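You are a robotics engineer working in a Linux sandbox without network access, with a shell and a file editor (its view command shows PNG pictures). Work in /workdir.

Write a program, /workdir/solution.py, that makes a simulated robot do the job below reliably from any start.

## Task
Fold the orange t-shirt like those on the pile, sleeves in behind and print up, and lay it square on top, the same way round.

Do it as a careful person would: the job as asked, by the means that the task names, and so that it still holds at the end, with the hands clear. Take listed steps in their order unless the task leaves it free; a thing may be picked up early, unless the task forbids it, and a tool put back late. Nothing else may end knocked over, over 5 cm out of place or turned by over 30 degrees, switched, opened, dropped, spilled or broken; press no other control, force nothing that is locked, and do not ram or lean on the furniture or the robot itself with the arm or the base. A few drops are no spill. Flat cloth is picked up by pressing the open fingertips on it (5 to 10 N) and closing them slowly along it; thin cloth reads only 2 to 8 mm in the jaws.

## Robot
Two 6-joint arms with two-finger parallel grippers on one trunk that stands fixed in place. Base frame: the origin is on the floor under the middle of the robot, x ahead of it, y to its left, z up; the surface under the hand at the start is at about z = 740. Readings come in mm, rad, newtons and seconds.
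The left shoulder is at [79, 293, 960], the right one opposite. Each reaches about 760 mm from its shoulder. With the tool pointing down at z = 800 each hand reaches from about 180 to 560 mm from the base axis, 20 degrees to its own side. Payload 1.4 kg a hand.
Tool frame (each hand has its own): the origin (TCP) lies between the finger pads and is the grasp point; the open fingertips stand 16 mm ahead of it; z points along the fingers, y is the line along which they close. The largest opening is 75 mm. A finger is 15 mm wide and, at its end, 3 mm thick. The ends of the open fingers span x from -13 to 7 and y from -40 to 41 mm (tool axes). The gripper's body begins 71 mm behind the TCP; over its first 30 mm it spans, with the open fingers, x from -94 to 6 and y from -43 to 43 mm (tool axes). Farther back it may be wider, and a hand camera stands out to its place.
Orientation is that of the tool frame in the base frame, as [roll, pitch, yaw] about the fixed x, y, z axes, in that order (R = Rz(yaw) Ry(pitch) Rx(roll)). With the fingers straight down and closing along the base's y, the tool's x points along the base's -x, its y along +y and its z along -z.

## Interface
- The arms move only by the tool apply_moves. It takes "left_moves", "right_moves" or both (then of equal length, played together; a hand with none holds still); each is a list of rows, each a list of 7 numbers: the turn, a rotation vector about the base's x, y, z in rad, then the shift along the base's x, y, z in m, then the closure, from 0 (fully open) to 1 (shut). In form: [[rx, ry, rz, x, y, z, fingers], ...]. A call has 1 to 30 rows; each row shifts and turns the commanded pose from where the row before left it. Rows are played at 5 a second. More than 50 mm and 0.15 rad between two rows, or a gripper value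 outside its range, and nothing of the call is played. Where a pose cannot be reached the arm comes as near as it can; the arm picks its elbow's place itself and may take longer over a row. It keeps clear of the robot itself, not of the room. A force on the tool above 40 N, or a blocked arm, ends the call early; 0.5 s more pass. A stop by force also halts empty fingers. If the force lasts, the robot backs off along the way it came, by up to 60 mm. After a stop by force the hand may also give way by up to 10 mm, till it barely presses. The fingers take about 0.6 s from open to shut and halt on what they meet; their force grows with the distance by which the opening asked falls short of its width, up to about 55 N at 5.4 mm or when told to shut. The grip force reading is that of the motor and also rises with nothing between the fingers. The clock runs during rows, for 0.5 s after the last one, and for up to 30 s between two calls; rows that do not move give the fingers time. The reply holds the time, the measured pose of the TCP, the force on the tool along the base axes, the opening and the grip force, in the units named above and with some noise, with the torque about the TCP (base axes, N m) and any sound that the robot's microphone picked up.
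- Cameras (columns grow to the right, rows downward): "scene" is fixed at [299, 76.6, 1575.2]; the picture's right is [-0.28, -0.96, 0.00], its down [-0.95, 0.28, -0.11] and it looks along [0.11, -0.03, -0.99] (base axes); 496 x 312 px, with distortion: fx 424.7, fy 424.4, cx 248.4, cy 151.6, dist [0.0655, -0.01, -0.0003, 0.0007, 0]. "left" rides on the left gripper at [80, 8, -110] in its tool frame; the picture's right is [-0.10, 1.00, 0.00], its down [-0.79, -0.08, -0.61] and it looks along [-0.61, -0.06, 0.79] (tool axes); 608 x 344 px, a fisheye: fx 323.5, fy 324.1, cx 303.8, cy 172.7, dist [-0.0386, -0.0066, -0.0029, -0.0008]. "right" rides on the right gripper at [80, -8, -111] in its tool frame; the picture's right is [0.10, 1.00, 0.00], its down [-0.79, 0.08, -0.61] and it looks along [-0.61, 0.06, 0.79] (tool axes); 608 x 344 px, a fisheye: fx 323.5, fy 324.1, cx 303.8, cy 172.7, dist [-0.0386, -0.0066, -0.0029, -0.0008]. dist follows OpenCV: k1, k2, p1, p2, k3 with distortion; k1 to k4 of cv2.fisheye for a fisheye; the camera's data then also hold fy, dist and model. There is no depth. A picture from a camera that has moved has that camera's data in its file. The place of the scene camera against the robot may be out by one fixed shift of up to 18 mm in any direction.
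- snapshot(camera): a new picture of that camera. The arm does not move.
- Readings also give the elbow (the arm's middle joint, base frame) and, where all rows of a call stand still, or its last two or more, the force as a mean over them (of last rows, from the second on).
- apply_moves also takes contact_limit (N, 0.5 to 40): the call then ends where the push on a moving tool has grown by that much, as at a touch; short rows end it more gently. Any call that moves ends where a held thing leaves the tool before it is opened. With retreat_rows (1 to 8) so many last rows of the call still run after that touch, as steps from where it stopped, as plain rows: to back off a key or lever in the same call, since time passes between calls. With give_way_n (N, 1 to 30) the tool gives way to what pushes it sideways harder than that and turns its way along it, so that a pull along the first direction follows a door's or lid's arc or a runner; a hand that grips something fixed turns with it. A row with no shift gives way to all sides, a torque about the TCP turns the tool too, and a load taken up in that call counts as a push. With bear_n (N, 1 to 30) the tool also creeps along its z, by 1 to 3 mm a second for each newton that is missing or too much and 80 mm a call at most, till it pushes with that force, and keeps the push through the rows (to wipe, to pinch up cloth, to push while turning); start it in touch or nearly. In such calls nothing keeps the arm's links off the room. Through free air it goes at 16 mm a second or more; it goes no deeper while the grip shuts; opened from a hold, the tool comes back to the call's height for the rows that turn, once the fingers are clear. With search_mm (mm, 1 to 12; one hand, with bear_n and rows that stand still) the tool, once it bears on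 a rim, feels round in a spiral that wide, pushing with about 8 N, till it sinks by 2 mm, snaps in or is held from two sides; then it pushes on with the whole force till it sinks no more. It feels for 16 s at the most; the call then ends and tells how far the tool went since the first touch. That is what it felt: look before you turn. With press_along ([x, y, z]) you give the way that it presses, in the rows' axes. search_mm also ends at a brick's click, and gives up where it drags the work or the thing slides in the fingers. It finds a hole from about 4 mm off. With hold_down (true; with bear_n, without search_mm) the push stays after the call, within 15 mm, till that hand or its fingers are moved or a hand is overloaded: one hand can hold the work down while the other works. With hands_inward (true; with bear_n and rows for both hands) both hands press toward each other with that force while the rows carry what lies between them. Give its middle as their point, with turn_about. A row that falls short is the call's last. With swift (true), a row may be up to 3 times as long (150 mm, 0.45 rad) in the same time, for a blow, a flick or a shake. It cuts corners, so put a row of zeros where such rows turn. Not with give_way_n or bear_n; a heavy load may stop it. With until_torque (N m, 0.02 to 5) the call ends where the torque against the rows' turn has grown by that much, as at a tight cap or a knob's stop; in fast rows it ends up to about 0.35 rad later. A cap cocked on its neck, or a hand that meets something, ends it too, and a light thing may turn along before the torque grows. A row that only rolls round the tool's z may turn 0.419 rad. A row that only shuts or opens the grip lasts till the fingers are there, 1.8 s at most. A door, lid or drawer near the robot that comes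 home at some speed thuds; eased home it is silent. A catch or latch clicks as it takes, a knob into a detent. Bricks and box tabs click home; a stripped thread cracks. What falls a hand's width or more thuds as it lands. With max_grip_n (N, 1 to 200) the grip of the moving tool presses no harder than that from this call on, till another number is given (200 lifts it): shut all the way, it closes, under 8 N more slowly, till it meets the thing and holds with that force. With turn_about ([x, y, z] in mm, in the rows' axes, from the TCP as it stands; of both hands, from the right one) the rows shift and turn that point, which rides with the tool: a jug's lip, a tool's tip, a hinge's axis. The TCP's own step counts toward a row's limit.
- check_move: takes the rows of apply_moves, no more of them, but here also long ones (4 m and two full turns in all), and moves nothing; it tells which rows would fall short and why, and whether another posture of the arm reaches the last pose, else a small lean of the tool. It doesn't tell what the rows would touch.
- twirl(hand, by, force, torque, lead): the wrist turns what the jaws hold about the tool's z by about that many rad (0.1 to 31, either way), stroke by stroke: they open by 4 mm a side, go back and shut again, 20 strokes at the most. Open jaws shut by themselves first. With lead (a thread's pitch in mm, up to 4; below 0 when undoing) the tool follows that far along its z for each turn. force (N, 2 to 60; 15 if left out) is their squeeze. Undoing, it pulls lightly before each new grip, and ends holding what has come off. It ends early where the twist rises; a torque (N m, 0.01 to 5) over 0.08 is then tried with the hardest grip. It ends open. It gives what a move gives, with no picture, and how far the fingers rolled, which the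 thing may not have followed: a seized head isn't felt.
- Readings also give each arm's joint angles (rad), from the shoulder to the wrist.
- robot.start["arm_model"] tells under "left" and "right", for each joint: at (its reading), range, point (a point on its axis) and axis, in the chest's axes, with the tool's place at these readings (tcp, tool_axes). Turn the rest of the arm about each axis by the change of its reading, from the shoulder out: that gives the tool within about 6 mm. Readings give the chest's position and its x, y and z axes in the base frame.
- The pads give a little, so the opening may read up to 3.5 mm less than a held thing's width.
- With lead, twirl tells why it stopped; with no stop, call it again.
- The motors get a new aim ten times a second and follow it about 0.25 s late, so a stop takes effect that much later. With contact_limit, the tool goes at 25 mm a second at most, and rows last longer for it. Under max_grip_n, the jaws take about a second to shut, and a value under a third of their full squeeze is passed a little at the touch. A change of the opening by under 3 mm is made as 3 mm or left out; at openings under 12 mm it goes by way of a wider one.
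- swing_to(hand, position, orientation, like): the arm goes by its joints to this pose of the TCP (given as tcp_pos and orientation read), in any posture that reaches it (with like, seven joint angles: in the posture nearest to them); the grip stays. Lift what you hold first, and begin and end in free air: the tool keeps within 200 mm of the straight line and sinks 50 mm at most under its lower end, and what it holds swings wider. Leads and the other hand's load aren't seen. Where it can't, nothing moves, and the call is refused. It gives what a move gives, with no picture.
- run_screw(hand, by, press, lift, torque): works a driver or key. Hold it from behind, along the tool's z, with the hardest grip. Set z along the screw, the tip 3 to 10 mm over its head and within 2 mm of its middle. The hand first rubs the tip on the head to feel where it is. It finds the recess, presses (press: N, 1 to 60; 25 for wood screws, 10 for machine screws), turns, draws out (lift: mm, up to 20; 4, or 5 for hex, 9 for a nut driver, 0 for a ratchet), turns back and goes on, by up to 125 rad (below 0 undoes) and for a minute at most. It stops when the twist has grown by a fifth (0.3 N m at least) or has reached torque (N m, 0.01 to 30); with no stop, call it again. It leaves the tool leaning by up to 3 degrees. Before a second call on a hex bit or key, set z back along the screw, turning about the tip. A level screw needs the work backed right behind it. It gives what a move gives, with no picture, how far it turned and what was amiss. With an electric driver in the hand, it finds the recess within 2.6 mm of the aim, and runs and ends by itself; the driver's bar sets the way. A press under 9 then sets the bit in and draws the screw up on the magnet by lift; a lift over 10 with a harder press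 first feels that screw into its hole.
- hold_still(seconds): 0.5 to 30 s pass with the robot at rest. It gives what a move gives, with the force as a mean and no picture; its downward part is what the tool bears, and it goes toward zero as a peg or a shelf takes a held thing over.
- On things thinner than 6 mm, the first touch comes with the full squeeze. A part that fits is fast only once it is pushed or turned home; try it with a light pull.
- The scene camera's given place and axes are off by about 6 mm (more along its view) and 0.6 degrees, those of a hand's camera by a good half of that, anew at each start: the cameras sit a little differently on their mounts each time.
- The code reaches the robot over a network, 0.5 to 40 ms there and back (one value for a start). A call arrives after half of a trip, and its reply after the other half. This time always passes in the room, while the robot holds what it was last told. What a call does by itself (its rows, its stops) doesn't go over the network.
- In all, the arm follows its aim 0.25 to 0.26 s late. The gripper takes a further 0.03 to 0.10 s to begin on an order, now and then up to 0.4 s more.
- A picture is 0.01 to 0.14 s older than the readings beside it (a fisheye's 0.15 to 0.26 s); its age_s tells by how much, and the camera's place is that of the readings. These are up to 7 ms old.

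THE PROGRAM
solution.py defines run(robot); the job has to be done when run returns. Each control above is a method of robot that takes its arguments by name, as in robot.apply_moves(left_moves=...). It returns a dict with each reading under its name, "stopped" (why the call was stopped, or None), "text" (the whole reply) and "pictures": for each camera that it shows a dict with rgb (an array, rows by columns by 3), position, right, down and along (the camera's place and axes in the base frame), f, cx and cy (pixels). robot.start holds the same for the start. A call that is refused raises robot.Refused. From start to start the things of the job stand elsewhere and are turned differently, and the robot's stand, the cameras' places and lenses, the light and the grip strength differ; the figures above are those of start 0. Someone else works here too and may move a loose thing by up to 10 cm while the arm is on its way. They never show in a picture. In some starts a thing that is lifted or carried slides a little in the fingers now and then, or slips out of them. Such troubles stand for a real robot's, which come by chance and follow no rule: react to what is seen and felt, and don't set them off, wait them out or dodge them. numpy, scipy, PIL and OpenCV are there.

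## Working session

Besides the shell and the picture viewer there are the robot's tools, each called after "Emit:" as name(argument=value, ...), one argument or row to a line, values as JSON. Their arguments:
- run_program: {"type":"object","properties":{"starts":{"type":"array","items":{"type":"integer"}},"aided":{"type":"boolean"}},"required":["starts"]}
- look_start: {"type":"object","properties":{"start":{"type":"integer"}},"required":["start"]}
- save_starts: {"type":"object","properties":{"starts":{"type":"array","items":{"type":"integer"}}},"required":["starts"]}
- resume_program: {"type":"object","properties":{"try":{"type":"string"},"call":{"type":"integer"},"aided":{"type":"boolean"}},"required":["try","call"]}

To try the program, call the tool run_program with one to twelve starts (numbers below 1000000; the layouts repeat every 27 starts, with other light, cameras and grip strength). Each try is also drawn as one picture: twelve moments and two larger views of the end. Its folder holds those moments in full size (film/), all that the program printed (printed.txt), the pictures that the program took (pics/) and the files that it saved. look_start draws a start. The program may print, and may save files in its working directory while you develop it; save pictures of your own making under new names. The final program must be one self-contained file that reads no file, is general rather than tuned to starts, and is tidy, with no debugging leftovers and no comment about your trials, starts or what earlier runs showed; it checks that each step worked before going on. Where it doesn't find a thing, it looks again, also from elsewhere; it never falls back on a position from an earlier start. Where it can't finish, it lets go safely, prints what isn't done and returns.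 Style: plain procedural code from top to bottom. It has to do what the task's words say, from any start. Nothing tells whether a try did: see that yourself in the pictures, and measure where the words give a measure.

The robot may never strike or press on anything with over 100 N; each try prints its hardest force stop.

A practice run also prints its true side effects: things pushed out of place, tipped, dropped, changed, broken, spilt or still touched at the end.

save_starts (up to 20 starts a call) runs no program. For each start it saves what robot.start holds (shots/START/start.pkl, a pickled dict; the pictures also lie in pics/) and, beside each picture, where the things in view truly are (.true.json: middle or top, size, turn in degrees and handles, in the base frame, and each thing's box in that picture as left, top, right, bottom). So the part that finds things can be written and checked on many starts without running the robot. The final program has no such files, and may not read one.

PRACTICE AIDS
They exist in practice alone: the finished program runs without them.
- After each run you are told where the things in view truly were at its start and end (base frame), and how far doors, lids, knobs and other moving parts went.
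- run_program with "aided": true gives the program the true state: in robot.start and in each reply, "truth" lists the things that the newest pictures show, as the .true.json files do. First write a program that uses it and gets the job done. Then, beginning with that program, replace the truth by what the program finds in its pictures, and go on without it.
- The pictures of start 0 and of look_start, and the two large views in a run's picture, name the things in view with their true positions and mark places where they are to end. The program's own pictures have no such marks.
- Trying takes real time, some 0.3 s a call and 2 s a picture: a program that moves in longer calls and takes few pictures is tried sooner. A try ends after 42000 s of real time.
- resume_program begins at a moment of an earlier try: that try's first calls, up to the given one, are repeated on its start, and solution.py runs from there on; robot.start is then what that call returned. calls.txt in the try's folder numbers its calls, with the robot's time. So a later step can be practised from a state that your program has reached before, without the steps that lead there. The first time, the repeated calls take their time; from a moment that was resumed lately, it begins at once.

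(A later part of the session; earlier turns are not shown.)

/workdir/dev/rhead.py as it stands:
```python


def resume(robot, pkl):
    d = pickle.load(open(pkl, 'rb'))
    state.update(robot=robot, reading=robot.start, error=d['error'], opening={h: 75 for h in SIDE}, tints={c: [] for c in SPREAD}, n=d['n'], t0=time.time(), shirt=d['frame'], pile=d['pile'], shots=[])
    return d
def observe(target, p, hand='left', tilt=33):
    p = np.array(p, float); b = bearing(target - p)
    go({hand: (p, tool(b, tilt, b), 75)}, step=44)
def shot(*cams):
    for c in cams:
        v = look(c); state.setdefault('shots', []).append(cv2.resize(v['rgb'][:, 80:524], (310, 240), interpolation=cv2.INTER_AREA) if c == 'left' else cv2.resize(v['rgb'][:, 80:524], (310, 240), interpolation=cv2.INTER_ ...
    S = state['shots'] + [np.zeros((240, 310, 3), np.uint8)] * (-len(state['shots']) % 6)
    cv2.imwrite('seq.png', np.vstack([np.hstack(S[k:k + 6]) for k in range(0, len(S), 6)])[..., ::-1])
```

View /workdir/tmp/m.png

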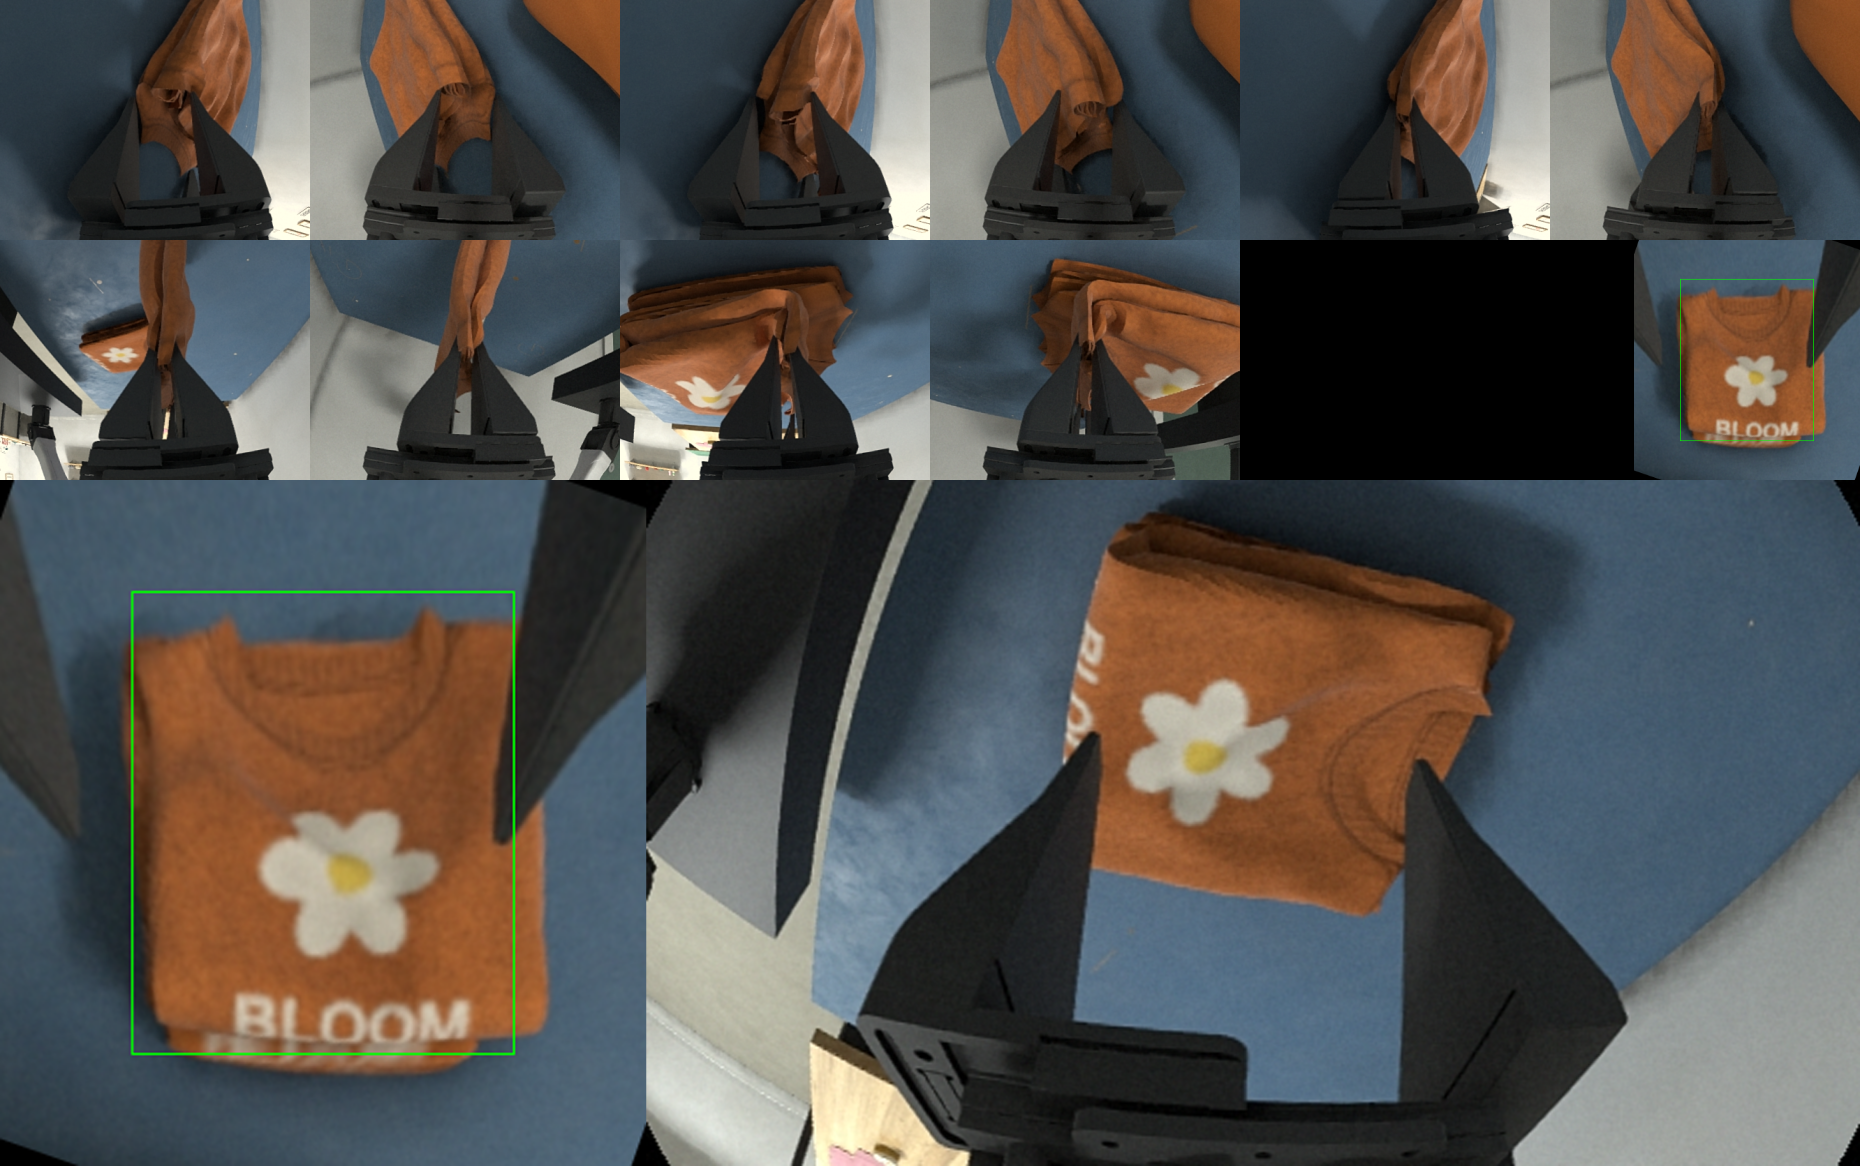

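```bash
cd /workdir/dev; ls; wc -l core.py grasp.py main.py devtail.py rhead.py; cat mk.sh mkr.sh; cat core.py
```

```text
aft.py
big.py
cal1.py
cal2.py
cal3.py
cal4.py
cal5.py
cal6.py
cam.py
core.py
crop.py
devhead.py
devtail.py
dry.py
dry8.py
dry9.py
dryr.py
e1.py
e10.py
e11.py
e12.py
e13.py
e14.py
e15.py
e16.py
e17.py
e2.py
e3.py
e4.py
e5.py
e6.py
e7.py
e8.py
e9.py
ends.py
fake.py
fit1.py
fitL.py
fitbody.py
fitbody2.py
gr.py
grasp.py
grasp_old.py
half.py
hem.py
ik.py
kin.py
lg.sh
lib0.py
lib1.py
main.py
main_norun.py
mk.sh
mkr.sh
mont.py
obs.py
offl.py
old11
old13
old14
old20
old25
old26
old27
pile.py
piles.py
res.sh
rhead.py
seq.py
sheet.py
sq.py
stack.py
steps.py
strips.py
t_fl.py
t_len.py
t_pile.py
t_sc.py
t_survey.py
t_wb.py
t_x.py
tab.py
tedge.py
tips.py
tr.py
vis.py
zoom.py
  486 core.py
  188 grasp.py
  303 main.py
   18 devtail.py
   14 rhead.py
 1009 total
cd /workdir/dev; cat devhead.py "$@" > ../solution.py; python3 -m py_compile ../solution.py
cd /workdir/dev; sed '/^def run(robot)/,$d' main.py > main_norun.py; sh mk.sh core.py grasp.py main_norun.py devtail.py rhead.py "$@"
import cv2
import numpy as np
from scipy import ndimage
from scipy.interpolate import BPoly
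from scipy.optimize import least_squares
from scipy.spatial.transform import Rotation

SIDE = {'left': 1, 'right': -1}
HAND = {1: 'left', -1: 'right'}
UP = np.array([0., 0., 1.])
TIP = np.array([-3., 0., 16.])      # middle of the fingertips in the tool frame
TABLE = 740.
PILE_TOP = TABLE + 42
LENGTH, WIDTH = 229., 189.          # of a folded shirt
FLOWER = 83.                        # from a folded shirt's fold edge to the middle of its flower
SIDE_FOLD = 99.                     # from the shirt's middle to the line about which a side is turned in
HEM_FOLD = 390.                     # how far along the shirt its hem is carried
TOLERANCE = 25.
TABLE_TINT = np.array([-.24, 0, .16])   # logarithm of the table's red, green and blue over its green

# Heights of the foot and of the top of the cloth's edge.
FLAT, STRIP, PACKET, PILE = TABLE + np.array([(3, 3), (5, 12), (7, 23), (8, 32)])

# Outlines of an open and of a folded shirt, as (along toward the collar, across from the middle).
HALF_SHIRT = np.array([(0, 167), (257, 167), (247, 205), (341, 257), (397, 167), (439, 72), (453, 55), (439, 22)], float)
HALF_FOLDED = np.array([(3, 45), (14, 82), (50, 88), (207, 91), (224, 48), (214, 14)], float)
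SHIRT, FOLDED = (np.vstack([half * [1, -1], half[::-1]]) for half in (HALF_SHIRT, HALF_FOLDED))

# Expected size of the errors: camera shift and turn, then for an arm its six joint offsets and its shift.
SPREAD = {'scene': np.array([12, 12, 15, .6, .6, .6]),
          'left': np.array([2, 2, 2, .5, .4, .4, .6, .5, .8, 3, 2, 3, 20, 6, 6])}
SPREAD['right'] = SPREAD['left']

state = {}


class Trouble(Exception):
    """A step cannot be finished."""


# ---------------------------------------------------------------- geometry

def turn(axis, degrees):
    return cv2.Rodrigues(np.radians(degrees) * np.asarray(axis, float))[0]


def heading(degrees):
    return np.array([np.cos(np.radians(degrees)), np.sin(np.radians(degrees)), 0.])


def bearing(vector):
    return np.degrees(np.arctan2(vector[1], vector[0]))


def lean(axes, tilt, toward):
    """Tilt a tool so that its fingers point toward the given bearing."""
    return turn(heading(toward - 90), tilt) @ axes


def tool(yaw=0., tilt=0., toward=0.):
    """Tool axes with the fingers down and the camera on the side opposite to yaw."""
    return lean(turn(UP, yaw) @ np.diag([-1., 1., -1.]), tilt, toward)


def place(frame, along, across, z=TABLE):
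    """The point with these coordinates in a frame (x, y, yaw) on the table."""
    return np.array([frame[0], frame[1], z]) + along * heading(frame[2]) + across * heading(frame[2] + 90)


def within(frame, points):
    """The (along, across) coordinates of points in a frame."""
    return (np.asarray(points)[..., :2] - frame[:2]) @ turn(UP, frame[2])[:2, :2]


def box(length, width):
    return np.array([(0, -.5), (1, -.5), (1, .5), (0, .5)]) * [length, width]


def wrapped(degrees):
    return (degrees + 180) % 360 - 180


# ---------------------------------------------------------------- the arms

def arm_base(hand):
    return np.array([60., 300. * SIDE[hand], 960.])


def joints(hand, tip, axes):
    """A point on each joint's axis, and the axes, for a tool pose as the motors read it."""
    wrist = tip - axes @ (TIP + [44, 0, 166.3])
    base = arm_base(hand)
    out = heading(bearing(wrist - base))
    across = np.cross(UP, out)
    link = axes[:, 2] - across * (axes[:, 2] @ across)
    link /= np.linalg.norm(link)
    shoulder, forearm_end = base + 20 * out, wrist - 74 * link
    span = np.linalg.norm(forearm_end - shoulder)
    line = (forearm_end - shoulder) / span
    part = (264 ** 2 - 252.2 ** 2 + span ** 2) / (2 * span)
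    elbow = shoulder + part * line + np.sqrt(max(264 ** 2 - part ** 2, 0)) * np.cross(line, across)
    return (np.array([base, shoulder, elbow, forearm_end, wrist, wrist]),
            np.array([UP, across, across, across, np.cross(link, across), axes[:, 2]]))


def arm_error(posture, error):
    """The turn and shift that take what the motors read to where it truly is."""
    rotation, shift = np.eye(3), error[12:15]
    for point, axis, offset in zip(*posture, error[6:12]):
        step = turn(axis, offset)
        rotation, shift = rotation @ step, shift + rotation @ (point - step @ point)
    return rotation, shift


def read_pose(hand):
    axes = Rotation.from_euler('xyz', state['reading'][hand + '_orientation']).as_matrix()
    return np.array(state['reading'][hand + '_tcp_pos']) + axes @ TIP, axes


def pose(hand):
    """Where the fingertips truly are."""
    tip, axes = read_pose(hand)
    rotation, shift = arm_error(joints(hand, tip, axes), state['error'][hand])
    return rotation @ tip + shift, rotation @ axes


def as_read(hand, tip, axes):
    """What the motors must read for the fingertips to be truly at this pose."""
    read = tip, axes
    for _ in range(2):
        rotation, shift = arm_error(joints(hand, *read), state['error'][hand])
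        read = rotation.T @ (tip - shift), rotation.T @ axes
    return read


def in_reach(hand, tip, axes):
    points, _ = joints(hand, *as_read(hand, tip, axes))
    wrist_bend = (points[3] - points[2]) @ (points[4] - points[3]) / (252.2 * 74)
    return np.linalg.norm(points[3] - points[1]) < 494 and wrist_bend > -.14


def wrist_roll(hand, tip, axes):
    return bearing(-joints(hand, *as_read(hand, tip, axes))[1][4] @ axes)


def within_roll(hand, tip, axes, limit=111):
    """The tool's axes, rolled back as far as the range of the wrist's last joint demands."""
    for _ in range(3):
        roll = wrist_roll(hand, tip, axes)
        axes = axes @ turn(UP, roll - np.clip(roll, -limit, limit))
    return axes


def turn_between(hand, start, end):
    """The rotation vector from one pose to another, the way round that the wrist's last joint can follow."""
    spin = Rotation.from_matrix(end[1] @ start[1].T).as_rotvec()
    if abs(wrist_roll(hand, (start[0] + end[0]) / 2, cv2.Rodrigues(spin / 2)[0] @ start[1])) > 135:
        return spin * (1 - 2 * np.pi / np.linalg.norm(spin))
    return spin


def reaching(hand, tip, axes, toward=None):
    """The pose with the tool leaned just far enough to be in reach: first toward a bearing, then along the arm."""
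    outward = bearing(tip - arm_base(hand))
    for tilt in range(80):
        first = 0 if toward is None else min(tilt, 32)
        leaned = within_roll(hand, tip, lean(lean(axes, first, toward or 0), tilt - first, outward))
        if in_reach(hand, tip, leaned):
            return tip, leaned
    return tip, lean(axes, 60, outward)


def free_yaw(hand, tip, yaw, limit=103):
    """The nearest yaw that the wrist's last joint allows at a place."""
    arm = bearing(tip - arm_base(hand))
    return arm + np.clip(yaw - arm, -limit, limit)


def move(ways, step=40., rows=1, **options):
    """Take each hand through its list of (tip, axes, opening); None keeps a value."""
    at = {hand: (*pose(hand), state['opening'][hand]) for hand in ways}
    paths = {hand: [(*read_pose(hand), None)] for hand in ways}
    for goals in zip(*ways.values()):
        ends = {hand: tuple(old if new is None else new for old, new in zip(at[hand], goal))
                for hand, goal in zip(ways, goals)}
        turns = {hand: turn_between(hand, at[hand], ends[hand]) for hand in ways}
        count = int(np.ceil(max([rows] + [np.linalg.norm(ends[hand][0] - at[hand][0]) / step for hand in ways]
                                + [np.linalg.norm(t) / .125 for t in turns.values()])))
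        for hand, (tip, axes, opening) in at.items():
            for k in np.arange(1, count + 1) / count:
                read = as_read(hand, tip + k * (ends[hand][0] - tip), cv2.Rodrigues(k * turns[hand])[0] @ axes)
                paths[hand].append((*read, opening + k * (ends[hand][2] - opening)))
        at = ends
    moves = {hand: [np.r_[Rotation.from_matrix(b[1] @ a[1].T).as_rotvec(),
                          (b[0] - b[1] @ TIP - a[0] + a[1] @ TIP) / 1000, np.clip(1 - b[2] / 75, 0, 1)].tolist()
                    for a, b in zip(path, path[1:])] for hand, path in paths.items()}
    for first in range(0, max(map(len, moves.values())), 30):
        part = {hand: rows_of[first:first + 30] for hand, rows_of in moves.items()}
        state['reading'] = state['robot'].apply_moves(**{hand + '_moves': r for hand, r in part.items()}, **options)
        trace(at, part)  #DEV
        for hand, rows_of in part.items():
            state['opening'][hand] = 75 * (1 - rows_of[-1][6])
        if state['reading']['stopped'] and 'bear_n' not in options:
            raise Trouble(f"a move was stopped ({state['reading']['stopped']})")


def go(goals, **options):
    move({hand: [goal] for hand, goal in goals.items()}, **options)


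def rest():
    state['reading'] = state['robot'].hold_still(seconds=.5)
    state['n'] += 1  #DEV


def park(hands=tuple(SIDE)):
    """Lift the hands and take them to their own sides, out of the scene camera's view."""
    ways = {}
    for hand in hands:
        tip, axes = pose(hand)
        above = np.array([max(tip[0], 280), tip[1], max(tip[2], 870)])
        ways[hand] = [(*reaching(hand, above, axes), None),
                      (np.array([280., 440. * SIDE[hand], 930.]), tool(20 * SIDE[hand]), 75)]
    move(ways, step=44)


def let_go():
    """Open the fingers where they are and take the hands away."""
    for _ in range(3):
        try:
            go({hand: (None, None, max(state['opening'][hand], 30)) for hand in SIDE}, rows=3)
            return park()
        except Trouble as trouble:
            print('While letting go:', trouble)


# ---------------------------------------------------------------- seeing

def balanced(camera, rgb):
    """The picture without its camera's colour cast, judged by the table, which is the bluest thing in view."""
    pixels = cv2.blur(rgb, (5, 5))[::4, ::4].reshape(-1, 3) + 4.
    brightness = pixels.sum(1)
    tints = np.log(pixels / pixels[:, 1:2])[brightness >= min(150, np.median(brightness))]
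    blueness = tints[:, 2] - tints[:, 0]
    state['tints'][camera].append(np.median(tints[blueness >= np.percentile(blueness, 85)], 0))
    return np.clip(rgb * np.exp(TABLE_TINT - np.median(state['tints'][camera], 0)), 0, 255).astype(np.uint8)


def colours(rgb):
    """The smoothed picture and its masks of orange cloth and of blue table."""
    image = cv2.GaussianBlur(rgb.astype(np.float32), (0, 0), .7) + 4
    red, green, blue = image.transpose(2, 0, 1)
    return image, (red > 1.3 * green) & (red > 1.6 * blue) & (red > 45), (blue > 1.2 * red) & (blue > 30)


def cloth_edges(rgb):
    """Pixels where cloth meets table, to a fraction of a pixel, and the directions out of the cloth."""
    image, cloth, table = colours(rgb)
    cloth = cv2.morphologyEx(cloth.astype(np.uint8), cv2.MORPH_OPEN, np.ones((3, 3), np.uint8))
    contours = cv2.findContours(cloth, cv2.RETR_EXTERNAL, cv2.CHAIN_APPROX_NONE)[0]
    pixels = np.vstack([c[::3, 0] for c in contours if len(c) > 40] + [np.zeros((0, 2), int)])
    slope = np.gradient(cv2.GaussianBlur(cloth.astype(np.float32), (0, 0), 2))
    outward = -np.stack(slope[::-1], -1)[pixels[:, 1], pixels[:, 0]]
    outward /= np.linalg.norm(outward, axis=1, keepdims=True) + 1e-9
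    steps = np.arange(-4, 5.1, .5)
    probes = (pixels[:, None] + steps[:, None] * outward[:, None]).transpose(2, 0, 1)[::-1]
    on_cloth, on_table, redness = (ndimage.map_coordinates(layer.astype(np.float32), probes, order=1)
                                   for layer in (cloth, table, image[..., 0] - image[..., 2]))
    clean = (on_cloth[:, :3].min(1) > .5) & (on_table[:, -3:].min(1) > .5)
    inside, outside = redness[:, :3].mean(1, keepdims=True), redness[:, -3:].mean(1, keepdims=True)
    depth = np.clip((redness - outside) / np.maximum(inside - outside, 1), 0, 1).sum(1, keepdims=True)
    return (pixels + (steps[0] - .25 + depth / 2) * outward)[clean], outward[clean]


def rays(picture, pixels):
    """The directions of pixels in the camera's own axes."""
    if not len(pixels):
        return np.zeros((0, 3))
    matrix = np.array([[picture['f'], 0, picture['cx']], [0, picture['fy'], picture['cy']], [0, 0, 1.]])
    undistort = cv2.fisheye.undistortPoints if picture['model'] == 'fisheye' else cv2.undistortPoints
    flat = undistort(np.asarray(pixels, float).reshape(-1, 1, 2), matrix, np.array(picture['dist'], float))
    return np.c_[flat[:, 0], np.ones(len(flat))]


def look(camera):
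    """Take a picture and note its cloth edges and the arm's posture."""
    reply = state['robot'].snapshot(camera=camera)
    state['n'] += 1; state['truth'] = reply.get('truth')  #DEV
    view = dict(reply['pictures'][camera], camera=camera)
    view['rgb'] = balanced(camera, view['rgb'])
    view['axes'] = np.array([view['right'], view['down'], view['along']]).T
    pixels, outward = cloth_edges(view['rgb'])
    view['edge'], view['next'] = rays(view, pixels), rays(view, pixels + outward[:, ::-1] * [-1, 1])
    if camera in SIDE:
        view['posture'] = joints(camera, *read_pose(camera))
    return view


def camera_pose(view, errors=None):
    error = (errors or state['error'])[view['camera']]
    position, axes = view['position'] + view['axes'] @ error[:3], view['axes'] @ turn(error[3:6], 1)
    if view['camera'] in SIDE:
        rotation, shift = arm_error(view['posture'], error)
        position, axes = rotation @ position + shift, rotation @ axes
    return position, axes


def on_level(camera, directions, z):
    """Where a camera's rays meet the level plane at height z."""
    position, axes = camera
    directions = directions @ axes.T
    return position[:2] + directions[:, :2] * (z - position[2]) / np.minimum(directions[:, 2:], -.05)


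def edge_heights(view, levels):
    """The height of each edge point: an edge that faces the camera shows its foot, any other its top."""
    camera = camera_pose(view)
    points, beside = (on_level(camera, view[name], levels[0]) for name in ('edge', 'next'))
    tangent, sight = beside - points, points - camera[0][:2]
    return np.where(tangent[:, :1] * sight[:, 1:] > tangent[:, 1:] * sight[:, :1], levels[1], levels[0])


def edge_points(view, frame, levels):
    """A view's cloth edges and their outward normals in a frame, and how far each point can be trusted."""
    camera, z = camera_pose(view), edge_heights(view, levels)
    points, beside = (within(frame, on_level(camera, view[name], z)) for name in ('edge', 'next'))
    normals = (beside - points)[:, ::-1] * [-1, 1] / (np.linalg.norm(beside - points, axis=1, keepdims=True) + 1e-9)
    distance = np.hypot(np.linalg.norm(points - within(frame, camera[0]), axis=1), camera[0][2] - z[:, 0])
    trust = np.full(len(points), .7) if view['camera'] == 'scene' else (distance < 520) * 250 / np.maximum(distance, 200)
    return points, normals, trust


def seen_edges(views, frame, levels):
    """The trusted edge points of several views in a frame, and their normals."""
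    points, normals, trust = map(np.concatenate, zip(*(edge_points(view, frame, levels) for view in views)))
    return points[trust > 0], normals[trust > 0]


def edge_offset(views, point, outward, levels, window=30):
    """How far beyond a point, along the bearing outward, the cloth's edge is seen; None where there is none."""
    points, normals = seen_edges(views, np.r_[point[:2], outward], levels)
    near = (abs(points[:, 0]) < 35) & (abs(points[:, 1]) < window) & (normals[:, 0] > .75)
    if near.sum() < 4:
        return None
    points, normals = points[near], normals[near]
    return np.median(points[:, 0] + points[:, 1] * np.median(normals[:, 1] / normals[:, 0]))


def top_view(view, corner, shape, cell, z):
    """The picture redrawn as seen from straight above: rows along x, columns along y, black where unseen."""
    position, axes = camera_pose(view)
    grid = np.stack([*(np.indices(shape) * cell + np.reshape(corner, (2, 1, 1))), np.full(shape, z)], -1)
    local = ((grid - position) @ axes).reshape(-1, 1, 3)
    ahead = local[..., 2] > .45 * np.linalg.norm(local, axis=2)
    matrix = np.array([[view['f'], 0, view['cx']], [0, view['fy'], view['cy']], [0, 0, 1.]])
    project = cv2.fisheye.projectPoints if view['model'] == 'fisheye' else cv2.projectPoints
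    pixels = project(local, np.zeros(3), np.zeros(3), matrix, np.array(view['dist'], float))[0]
    pixels = np.where(ahead[..., None], pixels, -9).reshape(*shape, 2).astype(np.float32)
    return cv2.remap(view['rgb'], pixels, None, cv2.INTER_LINEAR)


def match_outline(views, outline, guess, levels, reach=140, spin=32):
    """The frame near a guess in which an outline covers most cloth and least table."""
    middle, cell = (outline.min(0) + outline.max(0)) / 2, 5.
    radius = int(np.linalg.norm(outline - middle, axis=1).max() / cell) + 7
    size = radius + int(reach / cell)
    corner = place(guess, *middle)[:2] - size * cell
    votes = np.zeros((2 * size + 1,) * 2, np.float32)
    for view in views:
        _, cloth, table = colours(top_view(view, corner, votes.shape, cell, np.mean(levels)))
        votes += cloth.astype(np.float32) - table
    best_score, best = 0, None
    for yaw in guess[2] + np.arange(-spin, spin + 1, 4):
        polygon = np.round((outline - middle) @ turn(UP, -yaw)[:2, :2] / cell + radius).astype(np.int32)
        mask = cv2.fillPoly(np.zeros((2 * radius + 1,) * 2, np.uint8), [polygon[:, ::-1]], 1)
        rim = cv2.dilate(mask, np.ones((11, 11), np.uint8)) - mask
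        scores = cv2.matchTemplate(np.sign(votes), mask.astype(np.float32) - rim, cv2.TM_CCORR)
        _, score, _, (column, row) = cv2.minMaxLoc(scores)
        if score > max(best_score, .3 * mask.sum()):
            best_score, best = score, np.r_[corner + (np.array([row, column]) + radius) * cell, yaw]
    if best is None:
        raise Trouble('the shirt was not found')
    return np.r_[place(best, *-middle)[:2], best[2]]


def nearest_sides(points, normals, outline):
    """For each edge point the nearest side of an outline that faces its way: distance, a point on it, its normal."""
    sides = np.roll(outline, -1, 0) - outline
    facing = np.c_[sides[:, 1], -sides[:, 0]] / np.linalg.norm(sides, axis=1, keepdims=True)
    offsets = points[:, None] - outline
    share = np.clip((offsets * sides).sum(2) / (sides * sides).sum(1), 0, 1)
    gaps = np.linalg.norm(offsets - share[..., None] * sides, axis=2) + 1000 * (normals @ facing.T < .8)
    nearest = gaps.argmin(1)
    return gaps.min(1), outline[nearest], facing[nearest]


def fit_outline(views, outline, frame, levels, calibrate=(), gates=(25, 12, 8)):
    """Refine an outline's frame, and the errors of the named cameras, on the edges seen.

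    Also gives the share of the edge points near the outline that lie on it."""
    cuts = np.cumsum([3] + [len(SPREAD[name]) for name in calibrate])
    for gate in np.repeat(gates, 2):
        pairs, all_gaps = [], []
        for view in views:
            points, normals, trust = edge_points(view, frame, levels)
            gaps, anchors, facing = nearest_sides(points, normals, outline)
            weight = trust * (gaps < gate) / np.hypot(1, 4 * gaps / gate)
            pairs.append((view, edge_heights(view, levels), anchors, facing, weight))
            all_gaps.append(gaps[trust > 0])

        def misfit(x):
            errors = dict(state['error'], **dict(zip(calibrate, np.split(x, cuts)[1:])))
            terms = [5 * errors[name] / SPREAD[name] for name in calibrate] + [.02 * (x[:3] - frame)]
            for view, z, anchors, facing, weight in pairs:
                points = within(x[:3], on_level(camera_pose(view, errors), view['edge'], z))
                terms.append(weight * ((points - anchors) * facing).sum(1))
            return np.concatenate(terms)

        x = least_squares(misfit, np.concatenate([frame] + [state['error'][name] for name in calibrate]), max_nfev=4).x
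        frame = x[:3]
        state['error'].update(zip(calibrate, np.split(x, cuts)[1:]))
    gaps = np.concatenate(all_gaps)
    return frame, (gaps < 6).sum() / max((gaps < 40).sum(), 40)


def measure(views, frame, length, width, levels):
    """The frame, length and width of the folded cloth near a frame."""
    frame = match_outline(views, box(length, width), frame, levels)
    for gates in ((50, 35), (25,)):
        frame = fit_outline(views, box(length, width), frame, levels, gates=gates)[0]
        middles = (length, 0), (length / 2, width / 2), (0, 0), (length / 2, -width / 2)
        far, left, near, right = (edge_offset(views, place(frame, *middle), frame[2] + 90 * k, levels, 70) or 0
                                  for k, middle in enumerate(middles))
        frame = np.r_[place(frame, -near, (left - right) / 2)[:2], frame[2]]
        length, width = length + far + near, width + left + right
    log('MEASURE', frame, round(length), round(width))  #DEV
    return frame, length, width


def find_print(view, near, reach=150):
    """The frame of the folded shirt that lies print up near a point, from its flower and lettering; or None."""
    corner, cell = near[:2] - 400, 2.5
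    image, cloth, table = colours(top_view(view, corner, (320, 320), cell, near[2]))
    if not cloth.any():
        return None
    light = ~cloth & ~table & (image[..., 1] > 1.25 * np.median(image[cloth][:, 1]))
    holes, count = ndimage.label(ndimage.binary_fill_holes(cloth) & ~cloth)
    flowers = [corner + cell * np.argwhere(holes == k).mean(0) for k in range(1, count + 1)
               if 2500 < light[holes == k].sum() * cell ** 2 < 9000]
    distances = [np.linalg.norm(flower - near[:2]) for flower in flowers]
    if min(distances, default=np.inf) > reach:
        return None
    flower = flowers[np.argmin(distances)]
    letters = corner + cell * np.argwhere(light & ndimage.binary_dilation(cloth, iterations=3)) - flower
    letters = letters[abs(np.linalg.norm(letters, axis=1) - 82) < 24]
    yaw = bearing(-letters.mean(0)) if len(letters) > 30 else 0.
    return np.r_[flower - FLOWER * heading(yaw)[:2], yaw]


def look_at(hand, target, yaw, distance=400.):
    """Look down at a point with a hand's camera, from as near the given yaw as the arm allows."""
    toward = bearing(target - arm_base(hand))
    for swerve, tilt in ((swerve, tilt) for swerve in range(0, 130, 12) for tilt in range(0, 55, 3)):
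        axes = lean(tool(free_yaw(hand, target, yaw + SIDE[hand] * swerve)), tilt, toward)
        tip = target + axes @ (np.array([-83, 0, 126.]) - distance * np.array([-.51, 0, .86]))
        if in_reach(hand, tip, axes) and tip[0] > 240:
            break
    go({hand: (tip, axes, 75)}, step=44)
    rest()
    return look(hand)


def look_over(frame, along):
    """Views of a place on the shirt, by the nearer hand's camera and, with the hand away, by the scene camera."""
    target = place(frame, along, 0)
    hand = 'left' if target[1] > -40 else 'right'
    view = look_at(hand, target, frame[2] - 90 * SIDE[hand])
    park([hand])
    return [view, look('scene')]


def check_unmoved(before):
    """Make sure that the cloth lies where an earlier picture of the scene camera shows it."""
    (_, cloth, table), (_, cloth_now, table_now) = colours(before['rgb']), colours(look('scene')['rgb'])
    if min(ndimage.binary_erosion(change).sum() for change in (cloth & table_now, table & cloth_now)) > 40:
        raise Trouble('the cloth has been moved')
```

```bash
cd /workdir/dev; cat grasp.py
```

```text
# ---------------------------------------------------------------- handling cloth

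def pressing(force):
    return dict(bear_n=force, press_along=[0, 0, -1])


def holds(hand):
    return state['opening'][hand] < 1 and state['reading'][hand + '_opening'] > .8


def sighted(hand, point, edges, levels):
    """A point moved onto the cloth's edges, given by their outward bearings, as the hand's camera now sees them."""
    view = look(hand)
    for edge in edges * 2:
        log('   offset', hand, edge_offset([view], point, edge, levels))  #DEV
        point = point + heading(edge) * (edge_offset([view], point, edge, levels) or 0)
    return point


def scoop(grasps, levels, inset, scene, opening=45.):
    """Take cloth by an edge or a corner, given as hand: (point, the edges' outward bearings, tool axes).

    The inner finger pins the cloth while the outer one slides in from the bare table and stands the edge up.
    Gives the points on the edge as they were last seen, and where the fingertips closed."""
    points = {hand: point for hand, (point, _, _) in grasps.items()}
    hands, outward, tools = list(grasps), {}, {}
    for hand, (point, edges, axes) in grasps.items():
        outward[hand] = heading(bearing(axes[:, 1])) * np.sign(axes[:, 1] @ heading(np.mean(edges)))
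        along_edge = np.cross(UP, outward[hand])
        along_edge *= np.sign(along_edge @ (point - arm_base(hand)))
        for tip in (point - outward[hand] * inset, point + outward[hand] * (opening / 2 - inset) + UP * 20):
            axes = reaching(hand, tip, axes, bearing(along_edge))[1]
        tools[hand] = axes

    def above(height):
        return {hand: (points[hand] + outward[hand] * (opening / 2 - inset) + UP * height, tools[hand], opening)
                for hand in hands}

    thickness = (levels[1] - levels[0]) / 2
    go({hand: (*reaching(hand, tip, axes), opening) for hand, (tip, axes, _) in above(85 + thickness).items()}, step=44)
    for repeat in range(3):
        go(above(50 + thickness))
        go(above(34 + thickness))
        if not repeat:
            check_unmoved(scene)
        points.update({hand: sighted(hand, points[hand], grasps[hand][1], levels) for hand in hands})
        go(above(12))
        go({hand: (None, None, None) for hand in hands}, rows=5, **pressing(6))
        go({hand: (pose(hand)[0] - outward[hand] * (opening / 2 - 1), None, 0) for hand in hands}, rows=5, **pressing(6))
        for hand in hands: log('   held', hand, round((points[hand] - pose(hand)[0]) @ outward[hand]), state['reading'][hand + '_opening'])  #DEV
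        hands = [hand for hand in hands if not holds(hand)]
        if not hands:
            tips = {hand: pose(hand)[0] for hand in grasps}
            go({hand: (tip + UP * 26, None, 0) for hand, tip in tips.items()})
            return points, tips
        go({hand: (pose(hand)[0] + UP * 40, None, 20) for hand in hands})
        inset += 4
    raise Trouble('the cloth could not be picked up')


def creep(direction, distance):
    """Push both hands' fingertips along the table. They trail their command, so go by the readings, then ease off."""
    starts, ordered = {hand: pose(hand)[0] for hand in SIDE}, dict.fromkeys(SIDE, 0)

    def gone(hand):
        return (pose(hand)[0] - starts[hand]) @ direction

    def push(steps):
        go({hand: (pose(hand)[0] + step * direction, None, None) for hand, step in steps.items()},
           step=5, rows=3, **pressing(2))
        for hand, step in steps.items():
            ordered[hand] = gone(hand) if state['reading']['stopped'] else ordered[hand] + step
        log('   creep', [(h, round(gone(h)), round(ordered[h]), state['reading'][h + '_ft_force']) for h in SIDE])  #DEV

    push(dict.fromkeys(SIDE, distance))
    for _ in range(3):
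        behind = [hand for hand in SIDE if gone(hand) < distance - 10]
        if behind:
            push(dict.fromkeys(behind, 8))
    push({hand: min(0, gone(hand) + 5 - ordered[hand]) for hand in SIDE})


def clasp(grasps, away, depth, scene, opening=38.):
    """Take all layers of the packet at both near corners, given as hand: (corner, its edges' bearings, tool axes).

    The tools lie low, and their lower fingers slide in along the table like spatulas. Gives where they closed."""
    corners = {hand: corner for hand, (corner, _, _) in grasps.items()}
    lower = {hand: -opening / 2 * axes[:, 1] * np.sign(axes[2, 1]) for hand, (_, _, axes) in grasps.items()}

    def above(height):
        return {hand: (corners[hand] - 12 * heading(away) - ASIDE * heading(edges[1]) + UP * height - lower[hand],
                       axes, opening) for hand, (_, edges, axes) in grasps.items()}

    for height in 100, 64, 48:
        go(above(height), step=44)
    check_unmoved(scene)
    corners.update({hand: sighted(hand, corner, edges, PACKET) for hand, (corner, edges, _) in grasps.items()})
    go(above(16), step=12)
    go({hand: (None, None, None) for hand in SIDE}, rows=5, **pressing(6))
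    shot(*SIDE)  #DEV
    creep(heading(away), 12 + depth)
    shot(*SIDE)  #DEV
    go({hand: (pose(hand)[0] + lower[hand] * [1, 1, 0] + CLOSE * heading(away), None, 0) for hand in SIDE},
       rows=5, **pressing(6))
    shot(*SIDE)  #DEV
    for hand in SIDE: log('   held', hand, within(np.r_[corners[hand][:2], away], pose(hand)[0]).round(), state['reading'][hand + '_opening'])  #DEV
    if not all(map(holds, SIDE)):
        raise Trouble('the cloth could not be picked up')
    return {hand: pose(hand)[0] for hand in SIDE}


def arc(start, end, top, count=12):
    """Points from start to end that climb to the height top and come down gently, so that cloth lies out flat."""
    shares = np.linspace(0, 1, count + 1)[1:]
    span = np.linalg.norm((end - start)[:2])
    points = start + shares[:, None] * (end - start)
    points[:, 2] = np.minimum(top, np.minimum(start[2] + span * shares, end[2] + .6 * span * (1 - shares)))
    return points


def carry(ways, toward=None, opening=0, rows=1):
    """Take each hand through its list of (tip, axes), leaned as its reach demands; shut fingers must keep their hold."""
    move({hand: [(*reaching(hand, tip, axes, toward), opening) for tip, axes in way] for hand, way in ways.items()},
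         step=44, rows=rows)
    if not opening and not all(map(holds, ways)):
        raise Trouble('the cloth slipped out of the fingers')


def lay_down(ways, onward, sweep, toward=None):
    """Carry cloth to the end of its way and open the fingers as they slide on, which strokes the held edge flat."""
    for part in (slice(-2), slice(-2, None)):
        carry({hand: way[part] for hand, way in ways.items()}, toward)
    if len(ways) > 1: shot(*ways); log(truth())  #DEV
    for steps in ([14 * onward, sweep * onward], [(sweep - 5) * onward + 75 * UP]):
        carry({hand: [(way[-1][0] + step, way[-1][1]) for step in steps] for hand, way in ways.items()}, toward, 28, 2)


def slide(hand, start, end, yaws=(None, None)):
    """Press the open fingertips on something flat at one point and slide it to another, turning it from yaw to yaw."""
    def bearing_down(point, yaw):
        return reaching(hand, point, tool(bearing(point - arm_base(hand)) if yaw is None else yaw))

    for height in 70, 6:
        go({hand: (*bearing_down(start + UP * height, yaws[0]), 75)}, step=44)
    go({hand: (None, None, None)}, rows=6, **pressing(4))
    shift, lag = (end - start) * [1, 1, 0], np.zeros(3)
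    start = pose(hand)[0]
    for shares in np.array_split(np.linspace(0, 1, 10)[1:], [4, 8]):
        level = start * [1, 1, 0] + UP * pose(hand)[0][2]
        way = [(*bearing_down(level + k * shift, yaws[0] and yaws[0] + k * (yaws[1] - yaws[0])), None) for k in shares]
        move({hand: way}, step=15, **pressing(4))
        lag += (way[-1][0] - pose(hand)[0]) * [1, 1, 0]
    go({hand: (pose(hand)[0] - lag + UP * 12, None, None)}, rows=2)
    go({hand: (pose(hand)[0] + UP * 90, None, None)})


def shove(hand, frames, side):
    """Push the pile by one of its sides through a list of frames, with both open fingertips low on its bottom shirt.

    Goes as far as the wrist can follow, and gives the frame reached."""
    travel = np.linalg.norm(np.diff(frames[:, :2], axis=0), axis=1).sum()
    bend = np.radians(frames[-1, 2] - frames[0, 2]) / max(travel, 150)
    along = LENGTH / 2 - 5 - side * np.clip(9000 * bend, -25, 25)
    ways = []
    for face, tilt in (180, 6), (0, 40):
        way = []
        for frame in frames:
            toward = frame[2] - 90 * side
            tip, axes = place(frame, along, side * (WIDTH / 2 + 7), TABLE + 10), tool(toward + face, tilt, toward)
            if not np.allclose(within_roll(hand, tip, axes), axes):
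                break
            way.append((*reaching(hand, tip, axes), 75))
        ways.append(way)
    way = max(ways, key=len)
    if len(way) < 2:
        raise Trouble('the side of the pile is out of reach')
    first, last = (side * heading(frame[2] + 90) for frame in (frames[0], frames[len(way) - 1]))
    for height in 120, 30, 0:
        go({hand: (*reaching(hand, way[0][0] + 32 * first + UP * height, way[0][1]), 75)}, step=44)
    for part in np.array_split(np.arange(len(way)), 1 + len(way) // 4):
        move({hand: [way[k] for k in part]}, step=15)
    go({hand: way[-1]})
    shot('left', hand)  #DEV
    for height in 0, 120:
        go({hand: (*reaching(hand, way[-1][0] + 28 * last + UP * height, way[-1][1]), 75)})
    return frames[len(way) - 1]
```

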